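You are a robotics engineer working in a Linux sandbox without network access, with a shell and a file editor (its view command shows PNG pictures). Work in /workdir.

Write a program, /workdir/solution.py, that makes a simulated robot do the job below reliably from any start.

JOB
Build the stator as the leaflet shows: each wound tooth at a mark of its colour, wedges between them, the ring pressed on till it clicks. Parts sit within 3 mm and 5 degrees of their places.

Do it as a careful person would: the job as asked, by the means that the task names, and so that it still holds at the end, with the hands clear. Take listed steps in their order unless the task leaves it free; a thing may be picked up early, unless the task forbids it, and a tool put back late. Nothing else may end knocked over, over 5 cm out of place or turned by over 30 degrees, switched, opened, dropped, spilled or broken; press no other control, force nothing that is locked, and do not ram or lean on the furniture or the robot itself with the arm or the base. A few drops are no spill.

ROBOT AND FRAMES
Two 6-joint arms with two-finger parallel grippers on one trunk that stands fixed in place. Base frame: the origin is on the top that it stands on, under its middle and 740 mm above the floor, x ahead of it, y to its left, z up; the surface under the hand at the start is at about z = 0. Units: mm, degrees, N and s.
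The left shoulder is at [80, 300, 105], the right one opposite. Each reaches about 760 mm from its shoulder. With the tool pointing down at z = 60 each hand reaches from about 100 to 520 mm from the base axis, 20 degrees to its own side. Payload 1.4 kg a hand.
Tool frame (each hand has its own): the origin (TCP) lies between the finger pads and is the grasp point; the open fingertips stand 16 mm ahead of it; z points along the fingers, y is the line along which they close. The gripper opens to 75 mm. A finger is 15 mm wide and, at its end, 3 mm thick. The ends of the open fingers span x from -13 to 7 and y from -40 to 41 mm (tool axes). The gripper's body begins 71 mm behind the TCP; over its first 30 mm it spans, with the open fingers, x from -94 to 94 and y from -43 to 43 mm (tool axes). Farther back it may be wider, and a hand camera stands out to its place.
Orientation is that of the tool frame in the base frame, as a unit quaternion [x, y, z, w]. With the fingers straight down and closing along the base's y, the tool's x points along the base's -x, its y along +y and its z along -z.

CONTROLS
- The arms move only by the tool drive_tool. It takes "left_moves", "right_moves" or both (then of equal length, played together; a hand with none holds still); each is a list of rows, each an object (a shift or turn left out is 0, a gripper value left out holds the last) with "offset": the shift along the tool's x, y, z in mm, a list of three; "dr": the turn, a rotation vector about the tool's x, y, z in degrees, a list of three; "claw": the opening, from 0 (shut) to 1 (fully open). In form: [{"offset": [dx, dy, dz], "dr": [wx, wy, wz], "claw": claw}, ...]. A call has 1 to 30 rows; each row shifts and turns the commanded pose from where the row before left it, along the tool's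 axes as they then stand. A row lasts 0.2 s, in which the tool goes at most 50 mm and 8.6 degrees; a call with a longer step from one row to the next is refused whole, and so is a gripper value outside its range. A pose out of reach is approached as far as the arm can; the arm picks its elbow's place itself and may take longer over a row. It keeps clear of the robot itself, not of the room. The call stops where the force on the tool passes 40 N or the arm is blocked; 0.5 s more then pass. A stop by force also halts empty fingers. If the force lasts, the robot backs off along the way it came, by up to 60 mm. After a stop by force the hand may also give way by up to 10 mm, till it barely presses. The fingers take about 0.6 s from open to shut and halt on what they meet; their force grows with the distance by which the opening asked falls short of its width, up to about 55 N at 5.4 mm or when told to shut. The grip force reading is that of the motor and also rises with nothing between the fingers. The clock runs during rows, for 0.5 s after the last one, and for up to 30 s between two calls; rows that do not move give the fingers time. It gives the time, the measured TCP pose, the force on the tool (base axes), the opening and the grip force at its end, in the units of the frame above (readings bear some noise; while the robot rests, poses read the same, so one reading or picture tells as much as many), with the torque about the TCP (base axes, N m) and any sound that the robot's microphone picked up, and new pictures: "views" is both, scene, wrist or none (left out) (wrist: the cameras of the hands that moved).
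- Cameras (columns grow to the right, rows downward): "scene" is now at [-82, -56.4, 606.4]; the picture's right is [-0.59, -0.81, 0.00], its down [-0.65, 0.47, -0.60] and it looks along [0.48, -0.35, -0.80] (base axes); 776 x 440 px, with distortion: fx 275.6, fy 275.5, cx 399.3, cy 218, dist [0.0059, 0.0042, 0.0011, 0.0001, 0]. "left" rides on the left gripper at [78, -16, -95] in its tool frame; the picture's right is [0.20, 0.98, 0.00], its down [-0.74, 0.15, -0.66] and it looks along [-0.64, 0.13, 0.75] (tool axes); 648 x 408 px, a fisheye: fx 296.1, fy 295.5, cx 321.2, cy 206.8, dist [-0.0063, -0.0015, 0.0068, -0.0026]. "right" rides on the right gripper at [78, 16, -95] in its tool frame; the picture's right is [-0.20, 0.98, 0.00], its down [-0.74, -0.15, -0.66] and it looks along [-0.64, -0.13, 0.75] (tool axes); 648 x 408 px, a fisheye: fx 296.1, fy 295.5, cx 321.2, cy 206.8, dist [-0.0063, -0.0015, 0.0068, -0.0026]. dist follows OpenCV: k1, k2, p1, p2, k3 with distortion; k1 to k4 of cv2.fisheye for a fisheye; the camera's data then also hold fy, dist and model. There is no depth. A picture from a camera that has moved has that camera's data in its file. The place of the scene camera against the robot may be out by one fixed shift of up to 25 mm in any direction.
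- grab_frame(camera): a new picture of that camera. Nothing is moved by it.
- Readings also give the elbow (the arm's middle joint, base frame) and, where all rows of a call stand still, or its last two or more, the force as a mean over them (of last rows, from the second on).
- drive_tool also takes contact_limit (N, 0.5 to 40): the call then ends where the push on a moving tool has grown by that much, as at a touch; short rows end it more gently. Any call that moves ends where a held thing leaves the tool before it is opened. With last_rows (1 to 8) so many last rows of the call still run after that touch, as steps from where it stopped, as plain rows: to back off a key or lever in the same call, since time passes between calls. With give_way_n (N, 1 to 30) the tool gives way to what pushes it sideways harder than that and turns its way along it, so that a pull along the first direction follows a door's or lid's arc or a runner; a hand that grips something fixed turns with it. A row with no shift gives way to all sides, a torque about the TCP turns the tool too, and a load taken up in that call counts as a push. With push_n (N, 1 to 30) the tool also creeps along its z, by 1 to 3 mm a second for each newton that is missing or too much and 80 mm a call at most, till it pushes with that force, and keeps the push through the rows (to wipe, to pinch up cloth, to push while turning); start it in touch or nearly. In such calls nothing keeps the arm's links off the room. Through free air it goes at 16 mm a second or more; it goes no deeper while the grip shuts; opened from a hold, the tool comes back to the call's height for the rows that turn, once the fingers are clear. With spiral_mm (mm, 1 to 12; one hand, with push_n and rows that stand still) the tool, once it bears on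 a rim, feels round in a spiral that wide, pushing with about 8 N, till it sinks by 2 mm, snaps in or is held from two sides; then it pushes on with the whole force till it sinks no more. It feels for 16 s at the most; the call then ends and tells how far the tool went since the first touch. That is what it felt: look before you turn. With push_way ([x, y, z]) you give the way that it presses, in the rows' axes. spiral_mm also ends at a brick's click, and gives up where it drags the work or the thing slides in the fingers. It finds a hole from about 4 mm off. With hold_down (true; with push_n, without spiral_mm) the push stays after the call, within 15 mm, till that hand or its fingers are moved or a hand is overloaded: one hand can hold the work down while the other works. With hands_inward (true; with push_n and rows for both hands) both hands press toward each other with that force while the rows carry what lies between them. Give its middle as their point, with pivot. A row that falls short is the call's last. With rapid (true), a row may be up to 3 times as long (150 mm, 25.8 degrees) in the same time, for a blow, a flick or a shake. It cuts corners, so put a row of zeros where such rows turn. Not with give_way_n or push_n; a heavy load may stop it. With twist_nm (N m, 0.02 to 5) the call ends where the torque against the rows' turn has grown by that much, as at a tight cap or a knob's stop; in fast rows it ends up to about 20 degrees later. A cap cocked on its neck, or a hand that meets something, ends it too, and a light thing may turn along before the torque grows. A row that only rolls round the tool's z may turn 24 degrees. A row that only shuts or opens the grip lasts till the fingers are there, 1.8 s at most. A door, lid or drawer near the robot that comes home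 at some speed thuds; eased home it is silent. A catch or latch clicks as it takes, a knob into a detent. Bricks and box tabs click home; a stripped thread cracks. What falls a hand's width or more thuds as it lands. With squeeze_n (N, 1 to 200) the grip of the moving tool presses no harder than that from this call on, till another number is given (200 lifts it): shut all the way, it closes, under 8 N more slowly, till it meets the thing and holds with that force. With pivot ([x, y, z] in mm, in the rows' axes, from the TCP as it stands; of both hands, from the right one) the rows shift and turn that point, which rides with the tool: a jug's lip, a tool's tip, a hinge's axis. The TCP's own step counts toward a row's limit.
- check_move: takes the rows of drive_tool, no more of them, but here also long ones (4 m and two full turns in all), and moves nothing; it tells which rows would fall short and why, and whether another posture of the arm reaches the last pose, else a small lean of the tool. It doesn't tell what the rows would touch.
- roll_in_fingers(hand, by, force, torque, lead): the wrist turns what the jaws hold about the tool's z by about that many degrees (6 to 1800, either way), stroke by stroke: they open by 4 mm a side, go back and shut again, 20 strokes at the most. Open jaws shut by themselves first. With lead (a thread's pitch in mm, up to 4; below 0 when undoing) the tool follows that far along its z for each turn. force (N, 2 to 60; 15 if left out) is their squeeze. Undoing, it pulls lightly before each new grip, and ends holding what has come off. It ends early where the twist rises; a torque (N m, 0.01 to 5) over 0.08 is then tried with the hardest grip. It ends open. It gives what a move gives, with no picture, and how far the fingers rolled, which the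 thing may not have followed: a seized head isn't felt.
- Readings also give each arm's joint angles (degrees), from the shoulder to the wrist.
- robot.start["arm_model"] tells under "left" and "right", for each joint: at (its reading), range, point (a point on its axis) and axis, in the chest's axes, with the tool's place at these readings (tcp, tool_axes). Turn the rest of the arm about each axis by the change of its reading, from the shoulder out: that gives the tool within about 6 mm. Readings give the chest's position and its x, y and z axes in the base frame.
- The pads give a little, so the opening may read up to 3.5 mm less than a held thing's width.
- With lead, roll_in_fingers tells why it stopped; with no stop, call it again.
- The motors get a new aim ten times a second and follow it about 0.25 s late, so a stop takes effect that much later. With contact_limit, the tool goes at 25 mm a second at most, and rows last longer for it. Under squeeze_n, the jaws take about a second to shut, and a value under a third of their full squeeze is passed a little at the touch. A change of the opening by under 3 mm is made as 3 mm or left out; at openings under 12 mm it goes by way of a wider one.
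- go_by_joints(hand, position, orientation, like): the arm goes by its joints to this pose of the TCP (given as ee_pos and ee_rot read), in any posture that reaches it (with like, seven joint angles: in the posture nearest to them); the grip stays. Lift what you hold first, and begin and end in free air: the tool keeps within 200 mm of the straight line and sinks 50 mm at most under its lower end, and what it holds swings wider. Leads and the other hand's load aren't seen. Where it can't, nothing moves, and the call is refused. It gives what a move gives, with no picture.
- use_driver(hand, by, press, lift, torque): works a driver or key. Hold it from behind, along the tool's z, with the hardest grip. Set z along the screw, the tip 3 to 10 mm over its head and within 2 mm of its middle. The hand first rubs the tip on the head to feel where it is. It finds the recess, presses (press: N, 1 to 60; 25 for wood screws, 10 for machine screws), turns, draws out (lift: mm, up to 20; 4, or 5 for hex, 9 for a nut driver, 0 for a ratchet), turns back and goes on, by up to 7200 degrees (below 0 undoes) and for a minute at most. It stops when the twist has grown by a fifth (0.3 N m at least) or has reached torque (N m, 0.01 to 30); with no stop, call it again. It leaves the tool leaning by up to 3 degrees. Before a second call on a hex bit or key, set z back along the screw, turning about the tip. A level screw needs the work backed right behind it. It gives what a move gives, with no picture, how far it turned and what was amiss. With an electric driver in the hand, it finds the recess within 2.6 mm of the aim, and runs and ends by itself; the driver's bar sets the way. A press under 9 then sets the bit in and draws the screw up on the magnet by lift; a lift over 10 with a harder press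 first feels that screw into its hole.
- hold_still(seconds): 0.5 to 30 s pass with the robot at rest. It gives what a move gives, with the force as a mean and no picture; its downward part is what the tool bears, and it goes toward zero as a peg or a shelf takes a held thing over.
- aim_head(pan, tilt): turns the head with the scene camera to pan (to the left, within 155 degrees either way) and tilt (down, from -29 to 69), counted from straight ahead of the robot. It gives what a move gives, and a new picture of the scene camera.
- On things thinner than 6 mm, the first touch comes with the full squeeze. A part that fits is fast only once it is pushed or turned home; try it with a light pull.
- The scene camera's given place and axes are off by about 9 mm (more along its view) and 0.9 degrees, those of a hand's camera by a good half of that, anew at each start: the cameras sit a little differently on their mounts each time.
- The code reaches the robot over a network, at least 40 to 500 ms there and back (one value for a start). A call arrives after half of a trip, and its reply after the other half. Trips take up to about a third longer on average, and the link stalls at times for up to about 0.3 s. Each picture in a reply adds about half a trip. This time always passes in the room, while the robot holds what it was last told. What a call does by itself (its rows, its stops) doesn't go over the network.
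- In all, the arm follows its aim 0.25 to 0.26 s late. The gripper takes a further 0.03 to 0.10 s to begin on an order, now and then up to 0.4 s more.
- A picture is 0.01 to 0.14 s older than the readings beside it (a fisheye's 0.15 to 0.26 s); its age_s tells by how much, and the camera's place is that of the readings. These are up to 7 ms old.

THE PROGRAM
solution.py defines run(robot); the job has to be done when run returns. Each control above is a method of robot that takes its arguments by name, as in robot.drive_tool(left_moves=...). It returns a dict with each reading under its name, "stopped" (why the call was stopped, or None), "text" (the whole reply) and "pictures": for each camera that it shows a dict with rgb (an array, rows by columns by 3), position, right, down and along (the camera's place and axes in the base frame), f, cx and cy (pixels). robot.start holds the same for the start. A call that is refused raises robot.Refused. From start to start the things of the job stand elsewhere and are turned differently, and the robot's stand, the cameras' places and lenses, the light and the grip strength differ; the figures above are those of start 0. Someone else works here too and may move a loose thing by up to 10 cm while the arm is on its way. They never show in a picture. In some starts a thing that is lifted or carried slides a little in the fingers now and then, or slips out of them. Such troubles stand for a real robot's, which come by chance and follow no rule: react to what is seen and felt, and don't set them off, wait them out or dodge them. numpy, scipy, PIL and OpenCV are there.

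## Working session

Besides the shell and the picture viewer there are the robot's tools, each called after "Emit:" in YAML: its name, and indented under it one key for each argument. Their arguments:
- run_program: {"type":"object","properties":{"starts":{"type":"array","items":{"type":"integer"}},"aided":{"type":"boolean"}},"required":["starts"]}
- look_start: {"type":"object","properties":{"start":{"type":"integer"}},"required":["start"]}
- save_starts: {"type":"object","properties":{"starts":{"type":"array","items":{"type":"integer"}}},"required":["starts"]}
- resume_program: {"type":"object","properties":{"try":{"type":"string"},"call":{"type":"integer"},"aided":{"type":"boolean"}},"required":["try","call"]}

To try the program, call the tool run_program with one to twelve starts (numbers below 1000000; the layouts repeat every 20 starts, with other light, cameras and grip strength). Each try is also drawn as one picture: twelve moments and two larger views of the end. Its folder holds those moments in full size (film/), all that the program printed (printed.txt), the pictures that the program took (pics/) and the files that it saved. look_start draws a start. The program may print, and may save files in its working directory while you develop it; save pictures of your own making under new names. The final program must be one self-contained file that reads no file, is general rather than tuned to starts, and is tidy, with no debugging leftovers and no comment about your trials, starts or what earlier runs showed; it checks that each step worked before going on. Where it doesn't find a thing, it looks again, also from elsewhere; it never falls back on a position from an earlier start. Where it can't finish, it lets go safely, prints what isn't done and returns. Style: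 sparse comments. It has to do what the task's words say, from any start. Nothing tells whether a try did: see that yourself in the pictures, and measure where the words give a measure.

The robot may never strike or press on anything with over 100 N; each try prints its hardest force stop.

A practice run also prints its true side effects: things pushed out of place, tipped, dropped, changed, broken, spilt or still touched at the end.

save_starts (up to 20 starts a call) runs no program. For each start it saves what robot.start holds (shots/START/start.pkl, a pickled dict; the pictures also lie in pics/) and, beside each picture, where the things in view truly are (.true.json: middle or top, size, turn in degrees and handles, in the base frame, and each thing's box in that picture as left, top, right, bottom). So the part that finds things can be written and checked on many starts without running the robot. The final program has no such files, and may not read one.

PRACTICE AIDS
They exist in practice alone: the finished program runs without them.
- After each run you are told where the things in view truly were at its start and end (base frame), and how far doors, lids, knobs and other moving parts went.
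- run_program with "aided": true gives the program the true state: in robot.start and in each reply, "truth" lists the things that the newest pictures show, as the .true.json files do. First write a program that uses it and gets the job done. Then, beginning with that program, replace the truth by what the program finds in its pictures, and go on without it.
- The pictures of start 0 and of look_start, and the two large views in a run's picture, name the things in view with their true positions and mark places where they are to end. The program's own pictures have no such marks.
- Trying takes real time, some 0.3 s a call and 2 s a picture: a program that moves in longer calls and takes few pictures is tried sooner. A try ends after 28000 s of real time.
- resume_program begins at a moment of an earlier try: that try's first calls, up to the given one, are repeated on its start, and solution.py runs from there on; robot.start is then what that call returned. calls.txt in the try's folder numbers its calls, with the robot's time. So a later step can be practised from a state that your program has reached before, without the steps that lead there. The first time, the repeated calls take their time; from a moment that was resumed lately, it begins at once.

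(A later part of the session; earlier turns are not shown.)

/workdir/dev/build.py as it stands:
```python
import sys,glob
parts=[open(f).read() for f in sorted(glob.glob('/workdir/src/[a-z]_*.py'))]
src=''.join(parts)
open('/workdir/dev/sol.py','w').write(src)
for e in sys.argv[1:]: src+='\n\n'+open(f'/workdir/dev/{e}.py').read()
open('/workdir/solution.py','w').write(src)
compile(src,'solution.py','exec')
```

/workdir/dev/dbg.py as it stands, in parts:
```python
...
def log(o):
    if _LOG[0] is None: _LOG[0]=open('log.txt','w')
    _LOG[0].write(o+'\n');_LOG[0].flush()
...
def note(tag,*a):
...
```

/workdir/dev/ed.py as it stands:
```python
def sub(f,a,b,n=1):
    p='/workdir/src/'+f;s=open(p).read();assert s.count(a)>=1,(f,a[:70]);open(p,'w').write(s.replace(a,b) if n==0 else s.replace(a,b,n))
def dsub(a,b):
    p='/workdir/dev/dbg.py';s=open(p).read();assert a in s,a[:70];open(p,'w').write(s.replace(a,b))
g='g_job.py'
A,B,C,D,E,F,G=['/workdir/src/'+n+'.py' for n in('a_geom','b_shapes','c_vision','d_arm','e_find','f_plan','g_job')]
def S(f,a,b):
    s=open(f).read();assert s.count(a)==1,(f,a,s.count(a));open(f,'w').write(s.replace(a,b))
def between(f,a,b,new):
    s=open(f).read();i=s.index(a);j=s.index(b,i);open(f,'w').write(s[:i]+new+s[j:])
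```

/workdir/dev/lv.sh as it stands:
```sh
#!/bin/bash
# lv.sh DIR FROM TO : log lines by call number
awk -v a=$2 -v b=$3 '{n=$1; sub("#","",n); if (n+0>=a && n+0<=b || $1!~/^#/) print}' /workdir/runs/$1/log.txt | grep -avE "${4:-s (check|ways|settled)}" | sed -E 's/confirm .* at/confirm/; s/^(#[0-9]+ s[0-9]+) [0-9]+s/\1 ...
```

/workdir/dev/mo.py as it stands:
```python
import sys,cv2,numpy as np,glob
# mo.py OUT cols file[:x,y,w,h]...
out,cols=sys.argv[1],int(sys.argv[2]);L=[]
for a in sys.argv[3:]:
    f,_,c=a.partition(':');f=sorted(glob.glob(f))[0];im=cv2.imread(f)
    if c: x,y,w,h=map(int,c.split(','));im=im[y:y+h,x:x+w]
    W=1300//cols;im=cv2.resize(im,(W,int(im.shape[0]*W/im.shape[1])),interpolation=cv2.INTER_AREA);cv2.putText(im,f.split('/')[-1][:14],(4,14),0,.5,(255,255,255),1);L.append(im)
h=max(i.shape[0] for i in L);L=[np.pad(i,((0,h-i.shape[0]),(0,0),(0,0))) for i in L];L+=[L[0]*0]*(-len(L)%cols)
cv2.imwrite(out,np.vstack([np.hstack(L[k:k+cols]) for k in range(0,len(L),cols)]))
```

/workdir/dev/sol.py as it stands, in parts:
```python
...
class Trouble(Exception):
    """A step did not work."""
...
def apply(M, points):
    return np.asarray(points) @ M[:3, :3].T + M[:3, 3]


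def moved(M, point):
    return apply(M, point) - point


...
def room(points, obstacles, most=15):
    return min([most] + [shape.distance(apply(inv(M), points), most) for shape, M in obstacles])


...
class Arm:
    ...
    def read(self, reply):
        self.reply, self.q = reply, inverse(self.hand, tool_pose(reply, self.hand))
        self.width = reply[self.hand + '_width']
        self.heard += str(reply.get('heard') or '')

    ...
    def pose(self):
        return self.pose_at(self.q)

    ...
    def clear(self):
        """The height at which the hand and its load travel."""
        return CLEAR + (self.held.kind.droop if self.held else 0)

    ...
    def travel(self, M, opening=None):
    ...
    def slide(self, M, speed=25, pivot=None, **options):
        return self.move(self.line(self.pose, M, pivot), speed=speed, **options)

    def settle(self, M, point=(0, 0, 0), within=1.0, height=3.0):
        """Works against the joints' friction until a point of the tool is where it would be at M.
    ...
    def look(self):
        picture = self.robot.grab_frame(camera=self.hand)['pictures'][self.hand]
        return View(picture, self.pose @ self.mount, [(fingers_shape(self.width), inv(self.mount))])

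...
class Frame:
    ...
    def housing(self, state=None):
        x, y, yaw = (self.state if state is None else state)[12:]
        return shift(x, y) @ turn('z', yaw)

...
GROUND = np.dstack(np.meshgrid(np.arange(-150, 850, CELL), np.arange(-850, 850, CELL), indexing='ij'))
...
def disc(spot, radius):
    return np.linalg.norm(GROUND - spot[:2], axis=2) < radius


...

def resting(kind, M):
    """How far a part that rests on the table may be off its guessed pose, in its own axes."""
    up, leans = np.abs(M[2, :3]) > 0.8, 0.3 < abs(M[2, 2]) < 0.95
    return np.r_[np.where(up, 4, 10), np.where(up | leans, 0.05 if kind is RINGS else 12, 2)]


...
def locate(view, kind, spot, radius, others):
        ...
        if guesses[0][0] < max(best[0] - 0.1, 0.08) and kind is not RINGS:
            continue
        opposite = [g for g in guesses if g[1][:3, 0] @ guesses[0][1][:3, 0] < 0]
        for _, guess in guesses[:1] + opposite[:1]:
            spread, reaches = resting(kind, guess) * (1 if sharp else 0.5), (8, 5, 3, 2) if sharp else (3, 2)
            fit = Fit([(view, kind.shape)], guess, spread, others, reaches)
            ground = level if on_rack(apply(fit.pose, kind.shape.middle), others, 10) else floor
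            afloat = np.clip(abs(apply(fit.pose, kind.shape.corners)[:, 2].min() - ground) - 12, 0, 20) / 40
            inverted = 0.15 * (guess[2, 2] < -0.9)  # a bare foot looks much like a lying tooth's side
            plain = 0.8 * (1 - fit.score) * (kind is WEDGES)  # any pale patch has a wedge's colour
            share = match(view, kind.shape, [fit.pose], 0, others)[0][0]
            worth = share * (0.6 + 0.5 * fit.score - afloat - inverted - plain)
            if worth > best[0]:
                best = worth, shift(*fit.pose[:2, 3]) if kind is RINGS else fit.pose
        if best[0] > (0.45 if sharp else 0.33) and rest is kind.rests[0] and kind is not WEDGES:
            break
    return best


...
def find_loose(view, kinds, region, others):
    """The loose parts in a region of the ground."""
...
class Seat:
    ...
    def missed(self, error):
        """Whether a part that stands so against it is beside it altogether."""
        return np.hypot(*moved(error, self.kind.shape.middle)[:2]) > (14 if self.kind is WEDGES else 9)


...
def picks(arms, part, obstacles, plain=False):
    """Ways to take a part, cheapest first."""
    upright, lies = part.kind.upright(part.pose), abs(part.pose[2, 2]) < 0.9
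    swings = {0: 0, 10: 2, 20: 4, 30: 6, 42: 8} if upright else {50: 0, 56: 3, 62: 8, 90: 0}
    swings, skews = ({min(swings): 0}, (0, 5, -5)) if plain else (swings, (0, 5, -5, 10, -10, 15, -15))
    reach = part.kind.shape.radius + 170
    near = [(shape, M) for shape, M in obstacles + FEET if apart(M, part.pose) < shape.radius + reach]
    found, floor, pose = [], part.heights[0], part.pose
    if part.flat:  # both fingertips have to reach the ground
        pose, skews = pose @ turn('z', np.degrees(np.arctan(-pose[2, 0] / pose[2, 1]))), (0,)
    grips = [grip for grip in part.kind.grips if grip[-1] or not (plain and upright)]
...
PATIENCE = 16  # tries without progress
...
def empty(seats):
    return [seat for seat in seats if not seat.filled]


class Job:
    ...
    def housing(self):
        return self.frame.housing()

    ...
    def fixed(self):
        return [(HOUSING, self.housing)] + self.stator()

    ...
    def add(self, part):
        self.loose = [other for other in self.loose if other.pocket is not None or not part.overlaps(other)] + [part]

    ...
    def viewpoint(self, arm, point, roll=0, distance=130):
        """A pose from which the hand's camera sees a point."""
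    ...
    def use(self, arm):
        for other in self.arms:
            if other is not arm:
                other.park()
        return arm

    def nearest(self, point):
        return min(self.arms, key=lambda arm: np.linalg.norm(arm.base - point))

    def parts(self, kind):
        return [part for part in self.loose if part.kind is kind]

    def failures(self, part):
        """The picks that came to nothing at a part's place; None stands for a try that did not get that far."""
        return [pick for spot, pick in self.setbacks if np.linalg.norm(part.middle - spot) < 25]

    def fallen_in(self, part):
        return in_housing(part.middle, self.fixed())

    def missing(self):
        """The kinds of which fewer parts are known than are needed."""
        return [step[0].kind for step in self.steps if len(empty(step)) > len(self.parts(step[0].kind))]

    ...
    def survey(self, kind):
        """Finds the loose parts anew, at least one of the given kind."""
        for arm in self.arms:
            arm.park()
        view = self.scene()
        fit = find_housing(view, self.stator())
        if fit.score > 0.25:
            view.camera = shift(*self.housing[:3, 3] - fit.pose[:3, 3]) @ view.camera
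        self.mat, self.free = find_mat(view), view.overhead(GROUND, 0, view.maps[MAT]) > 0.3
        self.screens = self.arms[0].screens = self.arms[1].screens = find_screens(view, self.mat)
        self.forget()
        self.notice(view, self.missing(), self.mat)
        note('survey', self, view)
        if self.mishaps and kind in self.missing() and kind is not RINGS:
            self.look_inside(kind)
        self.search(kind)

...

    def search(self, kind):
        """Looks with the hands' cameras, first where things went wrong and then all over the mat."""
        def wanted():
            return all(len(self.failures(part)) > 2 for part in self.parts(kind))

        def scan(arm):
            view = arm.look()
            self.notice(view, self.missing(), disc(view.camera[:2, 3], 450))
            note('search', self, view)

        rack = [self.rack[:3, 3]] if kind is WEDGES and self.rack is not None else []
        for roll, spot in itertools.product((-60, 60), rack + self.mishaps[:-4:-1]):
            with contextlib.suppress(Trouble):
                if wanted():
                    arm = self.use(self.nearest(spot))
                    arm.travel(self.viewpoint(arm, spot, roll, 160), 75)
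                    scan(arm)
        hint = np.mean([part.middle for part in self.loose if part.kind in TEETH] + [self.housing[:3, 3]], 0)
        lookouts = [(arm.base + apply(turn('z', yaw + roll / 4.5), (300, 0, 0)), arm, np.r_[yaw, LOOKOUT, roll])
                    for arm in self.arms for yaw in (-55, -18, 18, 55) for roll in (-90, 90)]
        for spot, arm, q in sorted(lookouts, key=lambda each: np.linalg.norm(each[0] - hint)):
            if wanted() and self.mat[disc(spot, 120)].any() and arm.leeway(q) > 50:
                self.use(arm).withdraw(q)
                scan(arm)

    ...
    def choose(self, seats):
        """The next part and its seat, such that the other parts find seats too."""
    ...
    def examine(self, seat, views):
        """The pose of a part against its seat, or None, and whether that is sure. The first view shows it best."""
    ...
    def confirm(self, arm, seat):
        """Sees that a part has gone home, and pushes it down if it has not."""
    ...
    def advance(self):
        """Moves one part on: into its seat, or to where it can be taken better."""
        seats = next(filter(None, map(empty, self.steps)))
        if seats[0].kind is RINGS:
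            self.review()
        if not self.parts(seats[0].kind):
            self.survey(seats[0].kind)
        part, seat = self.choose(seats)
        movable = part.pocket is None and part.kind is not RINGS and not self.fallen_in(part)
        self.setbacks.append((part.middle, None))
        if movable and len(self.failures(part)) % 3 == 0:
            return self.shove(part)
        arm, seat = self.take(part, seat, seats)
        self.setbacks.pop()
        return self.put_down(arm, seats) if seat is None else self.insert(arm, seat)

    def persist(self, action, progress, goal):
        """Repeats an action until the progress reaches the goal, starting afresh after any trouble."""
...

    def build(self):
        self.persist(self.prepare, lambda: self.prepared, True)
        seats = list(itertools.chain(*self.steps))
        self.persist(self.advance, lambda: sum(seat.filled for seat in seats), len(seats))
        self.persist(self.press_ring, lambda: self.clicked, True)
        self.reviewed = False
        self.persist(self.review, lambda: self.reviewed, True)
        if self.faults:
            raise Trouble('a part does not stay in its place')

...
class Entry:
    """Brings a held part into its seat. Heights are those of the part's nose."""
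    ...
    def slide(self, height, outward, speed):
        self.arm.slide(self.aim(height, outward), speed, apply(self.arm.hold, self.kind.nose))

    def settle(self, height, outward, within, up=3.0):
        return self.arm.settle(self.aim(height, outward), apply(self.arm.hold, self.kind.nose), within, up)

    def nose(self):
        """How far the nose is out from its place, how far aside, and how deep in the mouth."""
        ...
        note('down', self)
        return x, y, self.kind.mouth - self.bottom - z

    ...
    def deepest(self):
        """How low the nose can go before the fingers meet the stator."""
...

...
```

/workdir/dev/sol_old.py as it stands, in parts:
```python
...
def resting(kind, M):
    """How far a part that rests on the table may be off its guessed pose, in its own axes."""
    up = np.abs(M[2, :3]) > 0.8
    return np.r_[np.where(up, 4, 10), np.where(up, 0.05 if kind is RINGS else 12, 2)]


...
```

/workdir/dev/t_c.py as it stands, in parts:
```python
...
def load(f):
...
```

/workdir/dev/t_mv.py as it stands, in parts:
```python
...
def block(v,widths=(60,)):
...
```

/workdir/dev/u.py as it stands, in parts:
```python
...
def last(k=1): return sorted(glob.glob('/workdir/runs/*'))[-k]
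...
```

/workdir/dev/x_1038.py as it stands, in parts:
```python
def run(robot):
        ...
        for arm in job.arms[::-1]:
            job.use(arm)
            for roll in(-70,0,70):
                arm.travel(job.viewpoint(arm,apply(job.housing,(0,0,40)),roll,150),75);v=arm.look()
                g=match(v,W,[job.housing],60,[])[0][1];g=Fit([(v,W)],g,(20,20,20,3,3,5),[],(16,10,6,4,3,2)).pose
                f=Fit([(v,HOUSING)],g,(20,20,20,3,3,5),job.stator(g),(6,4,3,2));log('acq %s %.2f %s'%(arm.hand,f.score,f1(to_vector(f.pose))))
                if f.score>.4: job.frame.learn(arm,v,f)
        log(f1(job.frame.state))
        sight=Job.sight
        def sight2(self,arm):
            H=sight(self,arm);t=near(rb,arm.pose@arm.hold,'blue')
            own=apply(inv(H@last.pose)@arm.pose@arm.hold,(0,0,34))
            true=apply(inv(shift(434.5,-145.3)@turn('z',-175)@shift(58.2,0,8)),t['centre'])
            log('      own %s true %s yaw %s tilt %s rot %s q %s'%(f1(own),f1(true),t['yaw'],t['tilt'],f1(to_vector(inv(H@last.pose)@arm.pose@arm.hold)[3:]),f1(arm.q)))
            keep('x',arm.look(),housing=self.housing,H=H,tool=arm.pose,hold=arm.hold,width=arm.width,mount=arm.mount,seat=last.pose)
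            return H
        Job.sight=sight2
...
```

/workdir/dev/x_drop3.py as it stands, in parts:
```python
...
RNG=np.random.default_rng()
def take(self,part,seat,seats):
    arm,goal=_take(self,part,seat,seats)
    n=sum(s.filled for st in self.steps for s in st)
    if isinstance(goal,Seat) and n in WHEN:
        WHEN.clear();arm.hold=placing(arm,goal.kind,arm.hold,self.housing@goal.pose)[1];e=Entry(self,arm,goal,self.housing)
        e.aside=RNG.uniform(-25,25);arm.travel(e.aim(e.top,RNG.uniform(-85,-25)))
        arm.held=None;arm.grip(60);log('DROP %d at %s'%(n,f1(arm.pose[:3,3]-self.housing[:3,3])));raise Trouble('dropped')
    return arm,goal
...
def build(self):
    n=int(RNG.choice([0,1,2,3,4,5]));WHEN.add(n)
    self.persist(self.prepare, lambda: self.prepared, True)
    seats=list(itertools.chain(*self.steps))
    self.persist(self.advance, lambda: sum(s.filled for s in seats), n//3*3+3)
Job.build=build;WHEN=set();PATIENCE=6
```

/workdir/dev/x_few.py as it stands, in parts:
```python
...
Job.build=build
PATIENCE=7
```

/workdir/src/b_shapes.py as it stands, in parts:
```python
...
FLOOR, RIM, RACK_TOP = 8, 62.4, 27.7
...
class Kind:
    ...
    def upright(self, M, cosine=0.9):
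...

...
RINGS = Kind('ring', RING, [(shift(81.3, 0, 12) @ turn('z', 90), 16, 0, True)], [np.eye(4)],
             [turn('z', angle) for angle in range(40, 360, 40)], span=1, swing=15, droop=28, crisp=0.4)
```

```bash
cd /workdir/dev && python - <<'EOF'
from ed import *
S(E,"""            inverted = 0.15 * (guess[2, 2] < -0.9)  # a bare foot looks much like a lying tooth's side
""","""            odd = 0.15 * (guess[2, 2] < -0.9 or leans(guess))  # these look much like a lying tooth
""")
S(E,"afloat - inverted - plain","afloat - odd - plain")
S(E,"""    up, leans = np.abs(M[2, :3]) > 0.8, 0.3 < abs(M[2, 2]) < 0.95
    return np.r_[np.where(up, 4, 10), np.where(up | leans, 0.05 if kind is RINGS else 12, 2)]
""","""    up = np.abs(M[2, :3]) > 0.8
    return np.r_[np.where(up, 4, 10), np.where(up | leans(M), 0.05 if kind is RINGS else 12, 2)]
""")
S(E,"def resting(kind, M):","""def leans(M):
    return 0.3 < abs(M[2, 2]) < 0.95


def resting(kind, M):""")
S(F,"upright, lies = part.kind.upright(part.pose), abs(part.pose[2, 2]) < 0.9","upright, lies = part.kind.upright(part.pose, 0.7), abs(part.pose[2, 2]) < 0.7")
s=open('x_1038.py').read()
s=s[:s.index("        sight=Job.sight")]+"""        last.filled=True
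        arm=job.use(job.arms[0]);job.free=job.mat=np.ones(GROUND.shape[:2],bool)
        arm.travel(job.viewpoint(arm,apply(job.housing@last.pose,(0,0,68)),0,50),50)
        todo=[lambda:job.confirm(arm,last)];last.filled=True;done=[0]
        def act():
            if todo: todo.pop()()
            else: job.advance()
            done[0]=int(last.filled)
        job.persist(act,lambda:done[0],1)
        note('end',job)
    except Exception: log(_tb.format_exc());print('crash')
"""
open('x_1038b.py','w').write(s)
s=open('x_drop3.py').read().replace(';PATIENCE=6',';PATIENCE=12').replace('[0,1,2,3,4,5]','[1,2,4,5,7,8]').replace('uniform(-85,-25)','uniform(-85,-15)');open('x_drop3.py','w').write(s)
EOF
cd /workdir && grep -n "\.upright(" src/*.py | cut -c1-150; python dev/build.py dbg x_1038b
```

```text
src/b_shapes.py:154:        return self.upright(DOWN @ hold, 0.4)
src/f_plan.py:68:    upright, lies = part.kind.upright(part.pose, 0.7), abs(part.pose[2, 2]) < 0.7
```

Emit:
resume_program:
  try: "064_start1038"
  call: 448
  aided: true

```text
start 1038: the program ran to its end; ended at 836 s after 34 calls; force stops 0; side effects: none; picture: runs/068_start1038/film.png
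truly, at the start (base frame, mm): red wound tooth middle [391.0, 89.0, 34.0], turned 73.0 degrees; yellow wound tooth middle [126.0, -103.0, 34.0], turned 73.0 degrees; blue wound tooth middle [344.0, 11.0, 34.0], turned 33.0 degrees; red wound tooth middle [162.0, -42.0, 34.0], turned 72.0 degrees; yellow wound tooth middle [130.0, 24.0, 34.0], turned 35.0 degrees; blue wound tooth middle [151.0, 105.0, 34.0], turned 141.0 degrees; red wound tooth middle [235.0, -123.0, 34.0], turned 42.0 degrees; yellow wound tooth middle [209.0, 12.0, 34.0], turned 65.0 degrees; blue wound tooth middle [280.0, -16.0, 34.0], turned 49.0 degrees; cream spacer wedge middle [347.0, -355.0, 45.0], turned -73.0 degrees; cream spacer wedge middle [363.0, -404.0, 45.0], turned -73.0 degrees; cream spacer wedge middle [378.0, -454.0, 45.0], turned -73.0 degrees; cream spacer wedge middle [386.0, -343.0, 45.0], turned -73.0 degrees; cream spacer wedge middle [401.0, -392.0, 45.0], turned -73.0 degrees; cream spacer wedge middle [417.0, -442.0, 45.0], turned -73.0 degrees; cream spacer wedge middle [424.0, -331.0, 45.0], turned -73.0 degrees
truly, at the end (base frame, mm): red wound tooth middle [491.0, -160.0, 42.0], turned -16.0 degrees; yellow wound tooth middle [387.0, -111.0, 42.0], turned 148.0 degrees; blue wound tooth middle [469.0, -193.0, 42.0], turned -57.0 degrees; red wound tooth middle [419.0, -88.0, 42.0], turned 102.0 degrees; yellow wound tooth middle [488.0, -121.0, 42.0], turned 26.0 degrees; blue wound tooth middle [377.0, -151.0, 42.0], turned -177.0 degrees; red wound tooth middle [394.0, -187.0, 42.0], turned -139.0 degrees; yellow wound tooth middle [430.0, -203.0, 42.0], turned -95.0 degrees; blue wound tooth middle [459.0, -92.0, 42.0], turned 63.0 degrees; cream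 spacer wedge middle [347.0, -355.0, 45.0], turned -73.0 degrees; cream spacer wedge middle [363.0, -404.0, 45.0], turned -73.0 degrees; cream spacer wedge middle [378.0, -454.0, 45.0], turned -73.0 degrees; cream spacer wedge middle [386.0, -343.0, 45.0], turned -73.0 degrees; cream spacer wedge middle [401.0, -392.0, 45.0], turned -73.0 degrees; cream spacer wedge middle [417.0, -442.0, 45.0], turned -73.0 degrees; cream spacer wedge middle [424.0, -331.0, 45.0], turned -73.0 degrees
```

```bash
cd /workdir && cat runs/068_start1038/log.txt | cut -c1-200 | grep -av "s check"; ls runs/068_start1038/pics | head -5; python dev/mo.py /tmp/m.png 3 runs/064_start1038/pics/477_left.png:120,0,430,300 runs/064_start1038/pics/493_left.png:120,0,430,300 runs/064_start1038/pics/498_right.png "runs/068_start1038/s00*confirm.jpg:240,0,860,600" $(ls runs/068_start1038/pics/*_left.png | sed -n '1p;2p' | sed 's/$/:120,0,430,300/')
```

```text
#8 s0 192s mount 0.5683973 [7.9 1.3 -3.5 0.6 0.1 -0.4]
#16 s0 201s mount 0.62101406 [7.0 0.6 -5.0 0.5 0.2 -0.1]
acq right 0.91 [436.7 -144.0 -1.1 0.2 0.1 -14.3]
acq right 0.89 [438.0 -145.5 1.1 -0.4 0.1 -14.7]
acq right 0.96 [438.9 -142.5 1.1 -0.1 -0.4 -14.7]
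acq left 0.15 [462.9 -281.6 14.2 -13.5 2.1 -18.2]
acq left 0.99 [426.4 -169.1 12.5 -4.2 -0.3 -16.8]
acq left 0.94 [440.9 -145.9 10.4 -1.7 -0.9 -15.3]
[0.7 0.5 0.7 2.3 3.0 -0.4 0.4 -0.2 0.2 -0.1 -0.0 -1.4 435.8 -140.1 -15.3]
#33 s1 236s confirm b-160 0.96 74 74 at [0.3 0.1 0.4 -0.2 -0.2 -1.9] TRUE r nan z 42.0 dyaw -2 tilt 0
#34 s1 238s end filled [3, 3, 3, 0, 0] clicked False t 834  tooth min [-0.7 -0.9 0.0 -4.3 0.0] max [0.5 0.6 0.0 2.7 0.0] wedge min [119.1 -95.4 -2.0 1.7 0.0] max [246.9 77.6 -2.0 41.7 0.0]
496_left.json
496_left.png
497_left.json
497_left.png
498_right.json
```

View /tmp/m.png

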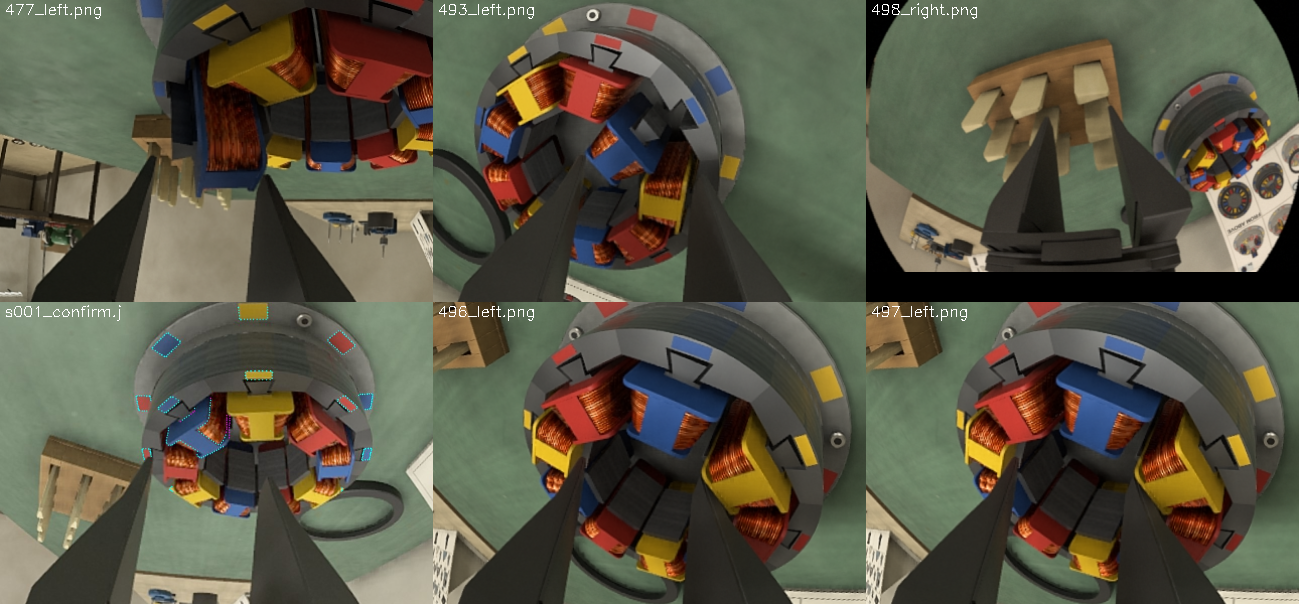

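```bash
cd /workdir/dev && python - <<'EOF'
s=open('x_1038.py').read()
s=s[:s.index("        sight=Job.sight")]+"""        tooth=Entry.tooth
        def wrong(self):
            Entry.tooth=tooth
            self.settle(100,-22,1.5,5);self.slide(RIM+20,-22,15);self.settle(RIM+20,-22,1);self.slide(self.deepest(),-22,6);self.nose();log('WRONG');return True
        Entry.tooth=wrong
        job.persist(job.advance,lambda:int(last.filled),1)
        note('end',job)
    except Exception: log(_tb.format_exc());print('crash')
"""
open('x_1038b.py','w').write(s)
EOF
cd /workdir && python dev/build.py dbg x_1038b
```

```text
(no output)
```

Emit:
resume_program:
  try: "064_start1038"
  call: 338
  aided: true

```text
start 1038: the program ran to its end; ended at 2141 s after 724 calls; force stops 0; side effects: none; picture: runs/069_start1038/film.png
truly, at the start (base frame, mm): red wound tooth middle [391.0, 89.0, 34.0], turned 73.0 degrees; yellow wound tooth middle [126.0, -103.0, 34.0], turned 73.0 degrees; blue wound tooth middle [344.0, 11.0, 34.0], turned 33.0 degrees; red wound tooth middle [162.0, -42.0, 34.0], turned 72.0 degrees; yellow wound tooth middle [130.0, 24.0, 34.0], turned 35.0 degrees; blue wound tooth middle [151.0, 105.0, 34.0], turned 141.0 degrees; red wound tooth middle [235.0, -123.0, 34.0], turned 42.0 degrees; yellow wound tooth middle [209.0, 12.0, 34.0], turned 65.0 degrees; blue wound tooth middle [280.0, -16.0, 34.0], turned 49.0 degrees; cream spacer wedge middle [347.0, -355.0, 45.0], turned -73.0 degrees; cream spacer wedge middle [363.0, -404.0, 45.0], turned -73.0 degrees; cream spacer wedge middle [378.0, -454.0, 45.0], turned -73.0 degrees; cream spacer wedge middle [386.0, -343.0, 45.0], turned -73.0 degrees; cream spacer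 wedge middle [401.0, -392.0, 45.0], turned -73.0 degrees; cream spacer wedge middle [417.0, -442.0, 45.0], turned -73.0 degrees; cream spacer wedge middle [424.0, -331.0, 45.0], turned -73.0 degrees
truly, at the end (base frame, mm): red wound tooth middle [492.0, -160.0, 42.0], turned -15.0 degrees; yellow wound tooth middle [387.0, -110.0, 42.0], turned 149.0 degrees; blue wound tooth middle [468.0, -193.0, 42.0], turned -55.0 degrees; red wound tooth middle [419.0, -88.0, 42.0], turned 104.0 degrees; yellow wound tooth middle [488.0, -120.0, 42.0], turned 26.0 degrees; blue wound tooth middle [437.0, -142.0, 27.0], turned 63.0 degrees; red wound tooth middle [394.0, -187.0, 42.0], turned -138.0 degrees; yellow wound tooth middle [430.0, -204.0, 42.0], turned -95.0 degrees; blue wound tooth middle [459.0, -92.0, 42.0], turned 63.0 degrees; cream spacer wedge middle [347.0, -355.0, 45.0], turned -73.0 degrees; cream spacer wedge middle [363.0, -404.0, 45.0], turned -73.0 degrees; cream spacer wedge middle [378.0, -454.0, 45.0], turned -73.0 degrees; cream spacer wedge middle [386.0, -343.0, 45.0], turned -73.0 degrees; cream spacer wedge middle [401.0, -392.0, 45.0], turned -73.0 degrees; cream spacer wedge middle [417.0, -442.0, 45.0], turned -73.0 degrees; cream spacer wedge middle [424.0, -331.0, 45.0], turned -73.0 degrees
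crash
```

```bash
cd /workdir; bash dev/lv.sh 069_start1038 30 2000 "s (check|ways|settled|cap)" 150 | head -70
```

```text
acq right 0.92 [437.3 -145.1 -1.1 0.1 0.3 -14.5]
acq right 0.91 [439.2 -144.6 1.2 -0.2 -0.1 -14.6]
acq right 0.97 [438.1 -141.9 0.4 0.0 -0.3 -14.5]
acq left 0.22 [428.1 -178.5 24.1 3.5 -2.6 -13.5]
acq left 0.97 [431.5 -173.0 19.2 -4.8 -1.2 -16.8]
acq left 0.94 [434.0 -142.3 2.3 -0.8 0.1 -15.6]
[0.4 0.5 1.1 2.3 3.2 0.1 0.3 -0.4 0.4 0.0 0.0 -0.9 435.0 -141.7 -14.9]
#32 s1 survey rin[688.7 -147.7] blu[154.4 112.0] rack [404.2 -388.8] screens [506.2 356.2 43.0] [469.8 97.9 47.0]
#33 s1 plan blue tooth [154.4 112.0] right w38 cost 0.0 roll -27 tilt 0 -> seat -160
#35 s2 inspect 0.54 [150.7 116.9 39.8] yaw 136 tilt 1 up [0.0 -0.0] moved 8
#36 s2 plan blue tooth [150.7 116.9] right w38 cost 0.0 roll -28 tilt 1 -> seat -160
#40 s2 grip w 38.1 off [-0.5 1.9 -4.8]
#44 s3 sight 0.97 dhold [-0.1 2.1 -3.6 0.7 0.5 0.7] H 0.93 dH [-3.5 -0.1 0.3]
#52 s3 down depth -7.5 of 22.9 nose [-22.2 15.9] rot [2.6 2.6 -0.8] F [-2.6 -0.7 23.2]
WRONG
#56 s4 confirm [-0.6 -1.0 7.8 1.1 -1.4 -2.0]
#58 s5 confirm [-1.3 1.3 -1.0 -0.7 -0.5 2.1]
#59 s6 trouble the blue tooth is not in its place @[374.8 -145.6 156.3]
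#61 s7 survey rin[688.2 -148.2] rack [404.2 -388.8] screens [506.3 355.0 43.0] [468.9 96.9 47.0]
#63 s8 inside [-37.2 -10.7 52.6] tilt 162 TRUE [-39.3 -17.8 91.0] 58
#63 s8 plan blue tooth [397.1 -153.0] right w38 cost 5.6 roll 82 tilt 39 -> table
#65 s9 inspect 0.07 [374.6 -52.9 45.6] yaw 161 tilt 37 up [0.0 -0.6] moved 103 TRUE [459.0 -92.0 42.0] 0
#66 s10 trouble the blue tooth is not where it was @[414.0 -189.0 106.5]
#69 s11 survey rin[688.1 -148.1] rack [404.2 -388.8] screens [505.7 355.8 43.0] [468.8 96.8 47.0]
#71 s12 inside [5.2 -1.1 21.4] tilt 90 TRUE [2.7 0.2 27.0] 90
#72 s13 trouble no way to bring a blue tooth to its place @[424.6 -140.9 147.8]
#74 s14 survey rin[688.1 -148.1] rack [404.2 -388.8] screens [506.3 355.0 43.0] [468.8 96.8 47.0]
#76 s15 inside [4.8 -1.3 24.3] tilt 88 TRUE [2.7 0.2 27.0] 90
#77 s16 trouble no way to bring a blue tooth to its place @[416.6 -135.8 150.8]
#79 s17 survey rin[687.8 -148.1] rack [404.2 -388.8] screens [506.2 356.2 43.0] [469.1 97.1 47.0]
#81 s18 inside [5.2 -2.2 23.3] tilt 89 TRUE [2.7 0.2 27.0] 90
#82 s19 trouble no way to bring a blue tooth to its place @[421.0 -144.8 150.4]
#84 s20 survey rin[688.2 -148.2] rack [404.2 -388.8] screens [506.3 355.0 43.0] [468.8 96.8 47.0]
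#86 s21 inside [5.5 -2.4 22.2] tilt 90 TRUE [2.7 0.2 27.0] 90
#88 s22 search rin[688.2 -148.2] blu[439.8 -144.6]L rack [404.2 -388.8]
#90 s23 search rin[688.2 -148.2] blu[439.8 -144.6]L rack [404.2 -388.8]
#92 s24 search rin[688.2 -148.2] blu[439.8 -144.6]L rack [404.2 -388.8]
#94 s25 search rin[688.2 -148.2] blu[439.8 -144.6]L rack [404.2 -388.8]
#96 s26 search rin[688.2 -148.2] blu[439.8 -144.6]L rack [404.2 -388.8]
#98 s27 search rin[688.2 -148.2] blu[439.8 -144.6]L rack [404.2 -388.8]
#100 s28 search rin[688.2 -148.2] blu[439.8 -144.6]L rack [404.2 -388.8]
#102 s29 search rin[688.2 -148.2] blu[439.8 -144.6]L rack [404.2 -388.8]
#104 s30 search rin[688.2 -148.2] blu[439.8 -144.6]L rack [404.2 -388.8]
#106 s31 search rin[688.2 -148.2] blu[439.8 -144.6]L rack [404.2 -388.8]
#109 s32 search rin[688.2 -148.2] blu[439.8 -144.6]L rack [404.2 -388.8]
#111 s33 search rin[688.2 -148.2] blu[439.8 -144.6]L rack [404.2 -388.8]
#114 s34 search rin[688.2 -148.2] blu[439.8 -144.6]L rack [404.2 -388.8]
#117 s35 search rin[688.2 -148.2] blu[439.8 -144.6]L rack [404.2 -388.8]
#120 s36 search rin[688.2 -148.2] blu[439.8 -144.6]L rack [404.2 -388.8]
#122 s37 search rin[688.2 -148.2] blu[439.8 -144.6]L rack [404.2 -388.8]
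#125 s38 search rin[688.2 -148.2] blu[439.8 -144.6]L rack [404.2 -388.8]
#127 s39 search rin[688.2 -148.2] blu[439.8 -144.6]L rack [404.2 -388.8]
#130 s40 search rin[688.2 -148.2] blu[439.8 -144.6]L rack [404.2 -388.8]
#133 s41 search rin[688.2 -148.2] blu[439.8 -144.6]L rack [404.2 -388.8]
#135 s42 search rin[688.2 -148.2] blu[439.8 -144.6]L rack [404.2 -388.8]
#137 s43 search rin[688.2 -148.2] blu[439.8 -144.6]L rack [404.2 -388.8]
#138 s44 trouble no way to bring a blue tooth to its place @[249.5 505.6 283.5]
#140 s45 survey rin[688.0 -148.1] rack [404.2 -388.8] screens [506.5 355.2 43.0] [468.8 96.8 47.0]
#142 s46 inside [5.6 -1.2 23.6] tilt 90 TRUE [2.7 0.2 27.0] 90
#145 s47 search rin[688.0 -148.1] blu[439.9 -143.5]L rack [404.2 -388.8]
#148 s48 search rin[688.0 -148.1] blu[439.9 -143.5]L rack [404.2 -388.8]
#150 s49 search rin[688.0 -148.1] blu[439.9 -143.5]L rack [404.2 -388.8]
#153 s50 search rin[688.0 -148.1] blu[439.9 -143.5]L rack [404.2 -388.8]
#156 s51 search rin[688.0 -148.1] blu[439.9 -143.5]L rack [404.2 -388.8]
#158 s52 search rin[688.0 -148.1] blu[439.9 -143.5]L rack [404.2 -388.8]
#160 s53 search rin[688.0 -148.1] blu[439.9 -143.5]L rack [404.2 -388.8]
#162 s54 search rin[688.0 -148.1] blu[439.9 -143.5]L rack [404.2 -388.8]
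#164 s55 search rin[688.0 -148.1] blu[439.9 -143.5]L rack [404.2 -388.8]
#166 s56 search rin[688.0 -148.1] blu[439.9 -143.5]L rack [404.2 -388.8]
#169 s57 search rin[688.0 -148.1] blu[439.9 -143.5]L rack [404.2 -388.8]
```

```bash
cd /workdir; tail -25 runs/069_start1038/log.txt | cut -c1-200; grep -a trouble runs/069_start1038/log.txt | cut -c1-110 | tail -15
```

```text
#686 s279 1052s search rin[688.1 -148.1] blu[440.4 -145.5]L rack [404.2 -388.8]
#688 s280 1055s search rin[688.1 -148.1] blu[440.4 -145.5]L rack [404.2 -388.8]
#690 s281 1056s search rin[688.1 -148.1] blu[440.4 -145.5]L rack [404.2 -388.8]
#692 s282 1059s search rin[688.1 -148.1] blu[440.4 -145.5]L rack [404.2 -388.8]
#695 s283 1063s search rin[688.1 -148.1] blu[440.4 -145.5]L rack [404.2 -388.8]
#697 s284 1065s search rin[688.1 -148.1] blu[440.4 -145.5]L rack [404.2 -388.8]
#700 s285 1069s search rin[688.1 -148.1] blu[440.4 -145.5]L rack [404.2 -388.8]
#703 s286 1074s search rin[688.1 -148.1] blu[440.4 -145.5]L rack [404.2 -388.8]
#706 s287 1078s search rin[688.1 -148.1] blu[440.4 -145.5]L rack [404.2 -388.8]
#708 s288 1081s search rin[688.1 -148.1] blu[440.4 -145.5]L rack [404.2 -388.8]
#711 s289 1085s search rin[688.1 -148.1] blu[440.4 -145.5]L rack [404.2 -388.8]
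#713 s290 1087s search rin[688.1 -148.1] blu[440.4 -145.5]L rack [404.2 -388.8]
#716 s291 1091s search rin[688.1 -148.1] blu[440.4 -145.5]L rack [404.2 -388.8]
#719 s292 1095s search rin[688.1 -148.1] blu[440.4 -145.5]L rack [404.2 -388.8]
#721 s293 1098s search rin[688.1 -148.1] blu[440.4 -145.5]L rack [404.2 -388.8]
#723 s294 1099s search rin[688.1 -148.1] blu[440.4 -145.5]L rack [404.2 -388.8]
#724 s295 1101s trouble no way to bring a blue tooth to its place @[247.4 507.8 281.9]
Traceback (most recent call last):
  File "solution.py", line 2339, in run
    job.persist(job.advance,lambda:int(last.filled),1)
    ~~~~~~~~~~~^^^^^^^^^^^^^^^^^^^^^^^^^^^^^^^^^^^^^^^
  File "solution.py", line 1996, in persist
    raise Trouble(reason)
<run_path>.Trouble: no way to bring a blue tooth to its place

#66 s10 117s trouble the blue tooth is not where it was @[414.0 -189.0 106.5]
#72 s13 132s trouble no way to bring a blue tooth to its place @[424.6 -140.9 147.8]
#77 s16 147s trouble no way to bring a blue tooth to its place @[416.6 -135.8 150.8]
#82 s19 161s trouble no way to bring a blue tooth to its place @[421.0 -144.8 150.4]
#138 s44 254s trouble no way to bring a blue tooth to its place @[249.5 505.6 283.5]
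#198 s69 360s trouble no way to bring a blue tooth to its place @[246.8 508.6 284.3]
#258 s94 460s trouble no way to bring a blue tooth to its place @[244.0 510.2 277.9]
#316 s119 534s trouble no way to bring a blue tooth to its place @[250.1 509.8 286.1]
#376 s145 616s trouble no way to bring a blue tooth to its place @[250.9 509.1 276.8]
#434 s170 693s trouble no way to bring a blue tooth to its place @[248.4 512.0 279.5]
#492 s195 777s trouble no way to bring a blue tooth to its place @[252.3 510.5 286.9]
#550 s220 865s trouble no way to bring a blue tooth to its place @[248.5 512.7 289.4]
#608 s245 951s trouble no way to bring a blue tooth to its place @[247.9 508.9 283.9]
#666 s270 1027s trouble no way to bring a blue tooth to its place @[246.8 506.4 285.0]
#724 s295 1101s trouble no way to bring a blue tooth to its place @[247.4 507.8 281.9]
```

```bash
cd /workdir/dev && python - <<'EOF'
from ed import *
between(G,"        if self.mishaps and kind in self.missing() and kind is not RINGS:","    def search(self, kind):",'''        if not (self.mishaps and kind in self.missing() and kind is not RINGS and self.look_inside(kind)):
            self.search(kind)

    def look_inside(self, kind):
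        """Whether a part has newly turned up in the housing, be it fallen in or in a seat."""
        middle, others = apply(self.housing, (0, 0, 30)), self.fixed()
        arm = self.use(self.nearest(middle))
        for roll in (-80, 80, 0):
            arm.travel(self.viewpoint(arm, middle, roll, 100), 75)
            view = arm.look()
            strays = [part for part in find_loose(view, [kind], disc(middle, 66), others)
                      if self.fallen_in(part) and room(part.middle[None], others) > 3]
            note('inside', view, strays, self, kind)
            for part in strays:
                for seat in empty(itertools.chain(*self.steps)):
                    spot = apply(self.housing @ seat.pose, kind.shape.middle)
                    if seat.kind is kind and kind.upright(part.pose) and np.linalg.norm(part.middle - spot) < 8:
                        seat.filled, self.reviewed = True, False
                        self.confirm(arm, seat)
                        return True
                self.add(part)
                return len(self.failures(part)) < 3
        return False

''')
S(G,"""        if not self.parts(seats[0].kind):
            self.survey(seats[0].kind)
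        part, seat = self.choose(seats)
""","""        if not self.parts(seats[0].kind):
            self.survey(seats[0].kind)
            if any(seat.filled for seat in seats):
                return None
        part, seat = self.choose(seats)
""")
s=open('x_drop3.py').read()
s=s.replace("def build(self):","""_insert=Job.insert
def insert(self,arm,seat):
    _insert(self,arm,seat)
    n=sum(s.filled for st in self.steps for s in st)
    if n in ALARM: ALARM.clear();seat.filled=False;log('DROP false alarm %d'%n);raise Trouble('false alarm')
Job.insert=insert;ALARM=set()
def build(self):""").replace("n=int(RNG.choice([1,2,4,5,7,8]));WHEN.add(n)","n=int(RNG.choice([1,2,4]));WHEN.add(n);ALARM.add(int(RNG.choice([k for k in range(1,n//3*3+4) if k not in(n,n+1)])))").replace('PATIENCE=12','PATIENCE=7')
open('x_drop3.py','w').write(s)
EOF
cd /workdir && python dev/build.py dbg x_drop3 && nproc && cat > /tmp/t5.py <<'EOF'
import sys,time,random
sys.path.insert(0,'/workdir/dev')
from t_mv import *
from multiprocessing import Pool
class R:
    start=st0
def one(f):
    d,v=load(f);block(v,(38,47,60));job=Job(R())
    for st,fl in zip(job.steps,d['filled']):
        for s,x in zip(st,fl): s.filled=x
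    seat=next(s for st in job.steps for s in st if np.allclose(s.pose,d['seat']))
    e,sure=job.examine(seat,[v])
    return f[14:],seat.kind.name,None if e is None else moved(e,seat.kind.shape.middle),sure,e is not None and seat.missed(e)
import sol;sol.note=lambda *a:None
F=glob.glob('/workdir/runs/06[02]_*/v*_confirm.pkl');random.seed(1);random.shuffle(F);t0=time.time()
R_=[]
with Pool(4) as p:
    for r in p.imap_unordered(one,F):
        R_.append(r)
        if time.time()-t0>150: break
print(len(F),len(R_),sum('tooth' in r[1] for r in R_))
for r in R_:
    if r[2] is None or r[4] or np.hypot(*r[2][:2])>6: print(r)
EOF
OMP_NUM_THREADS=1 timeout 300 python /tmp/t5.py
```

```text
2
266 266 101
('062_start356/v079_confirm.pkl', 'wedge', array([-9.8, -0.4,  5.3]), False, np.False_)
```

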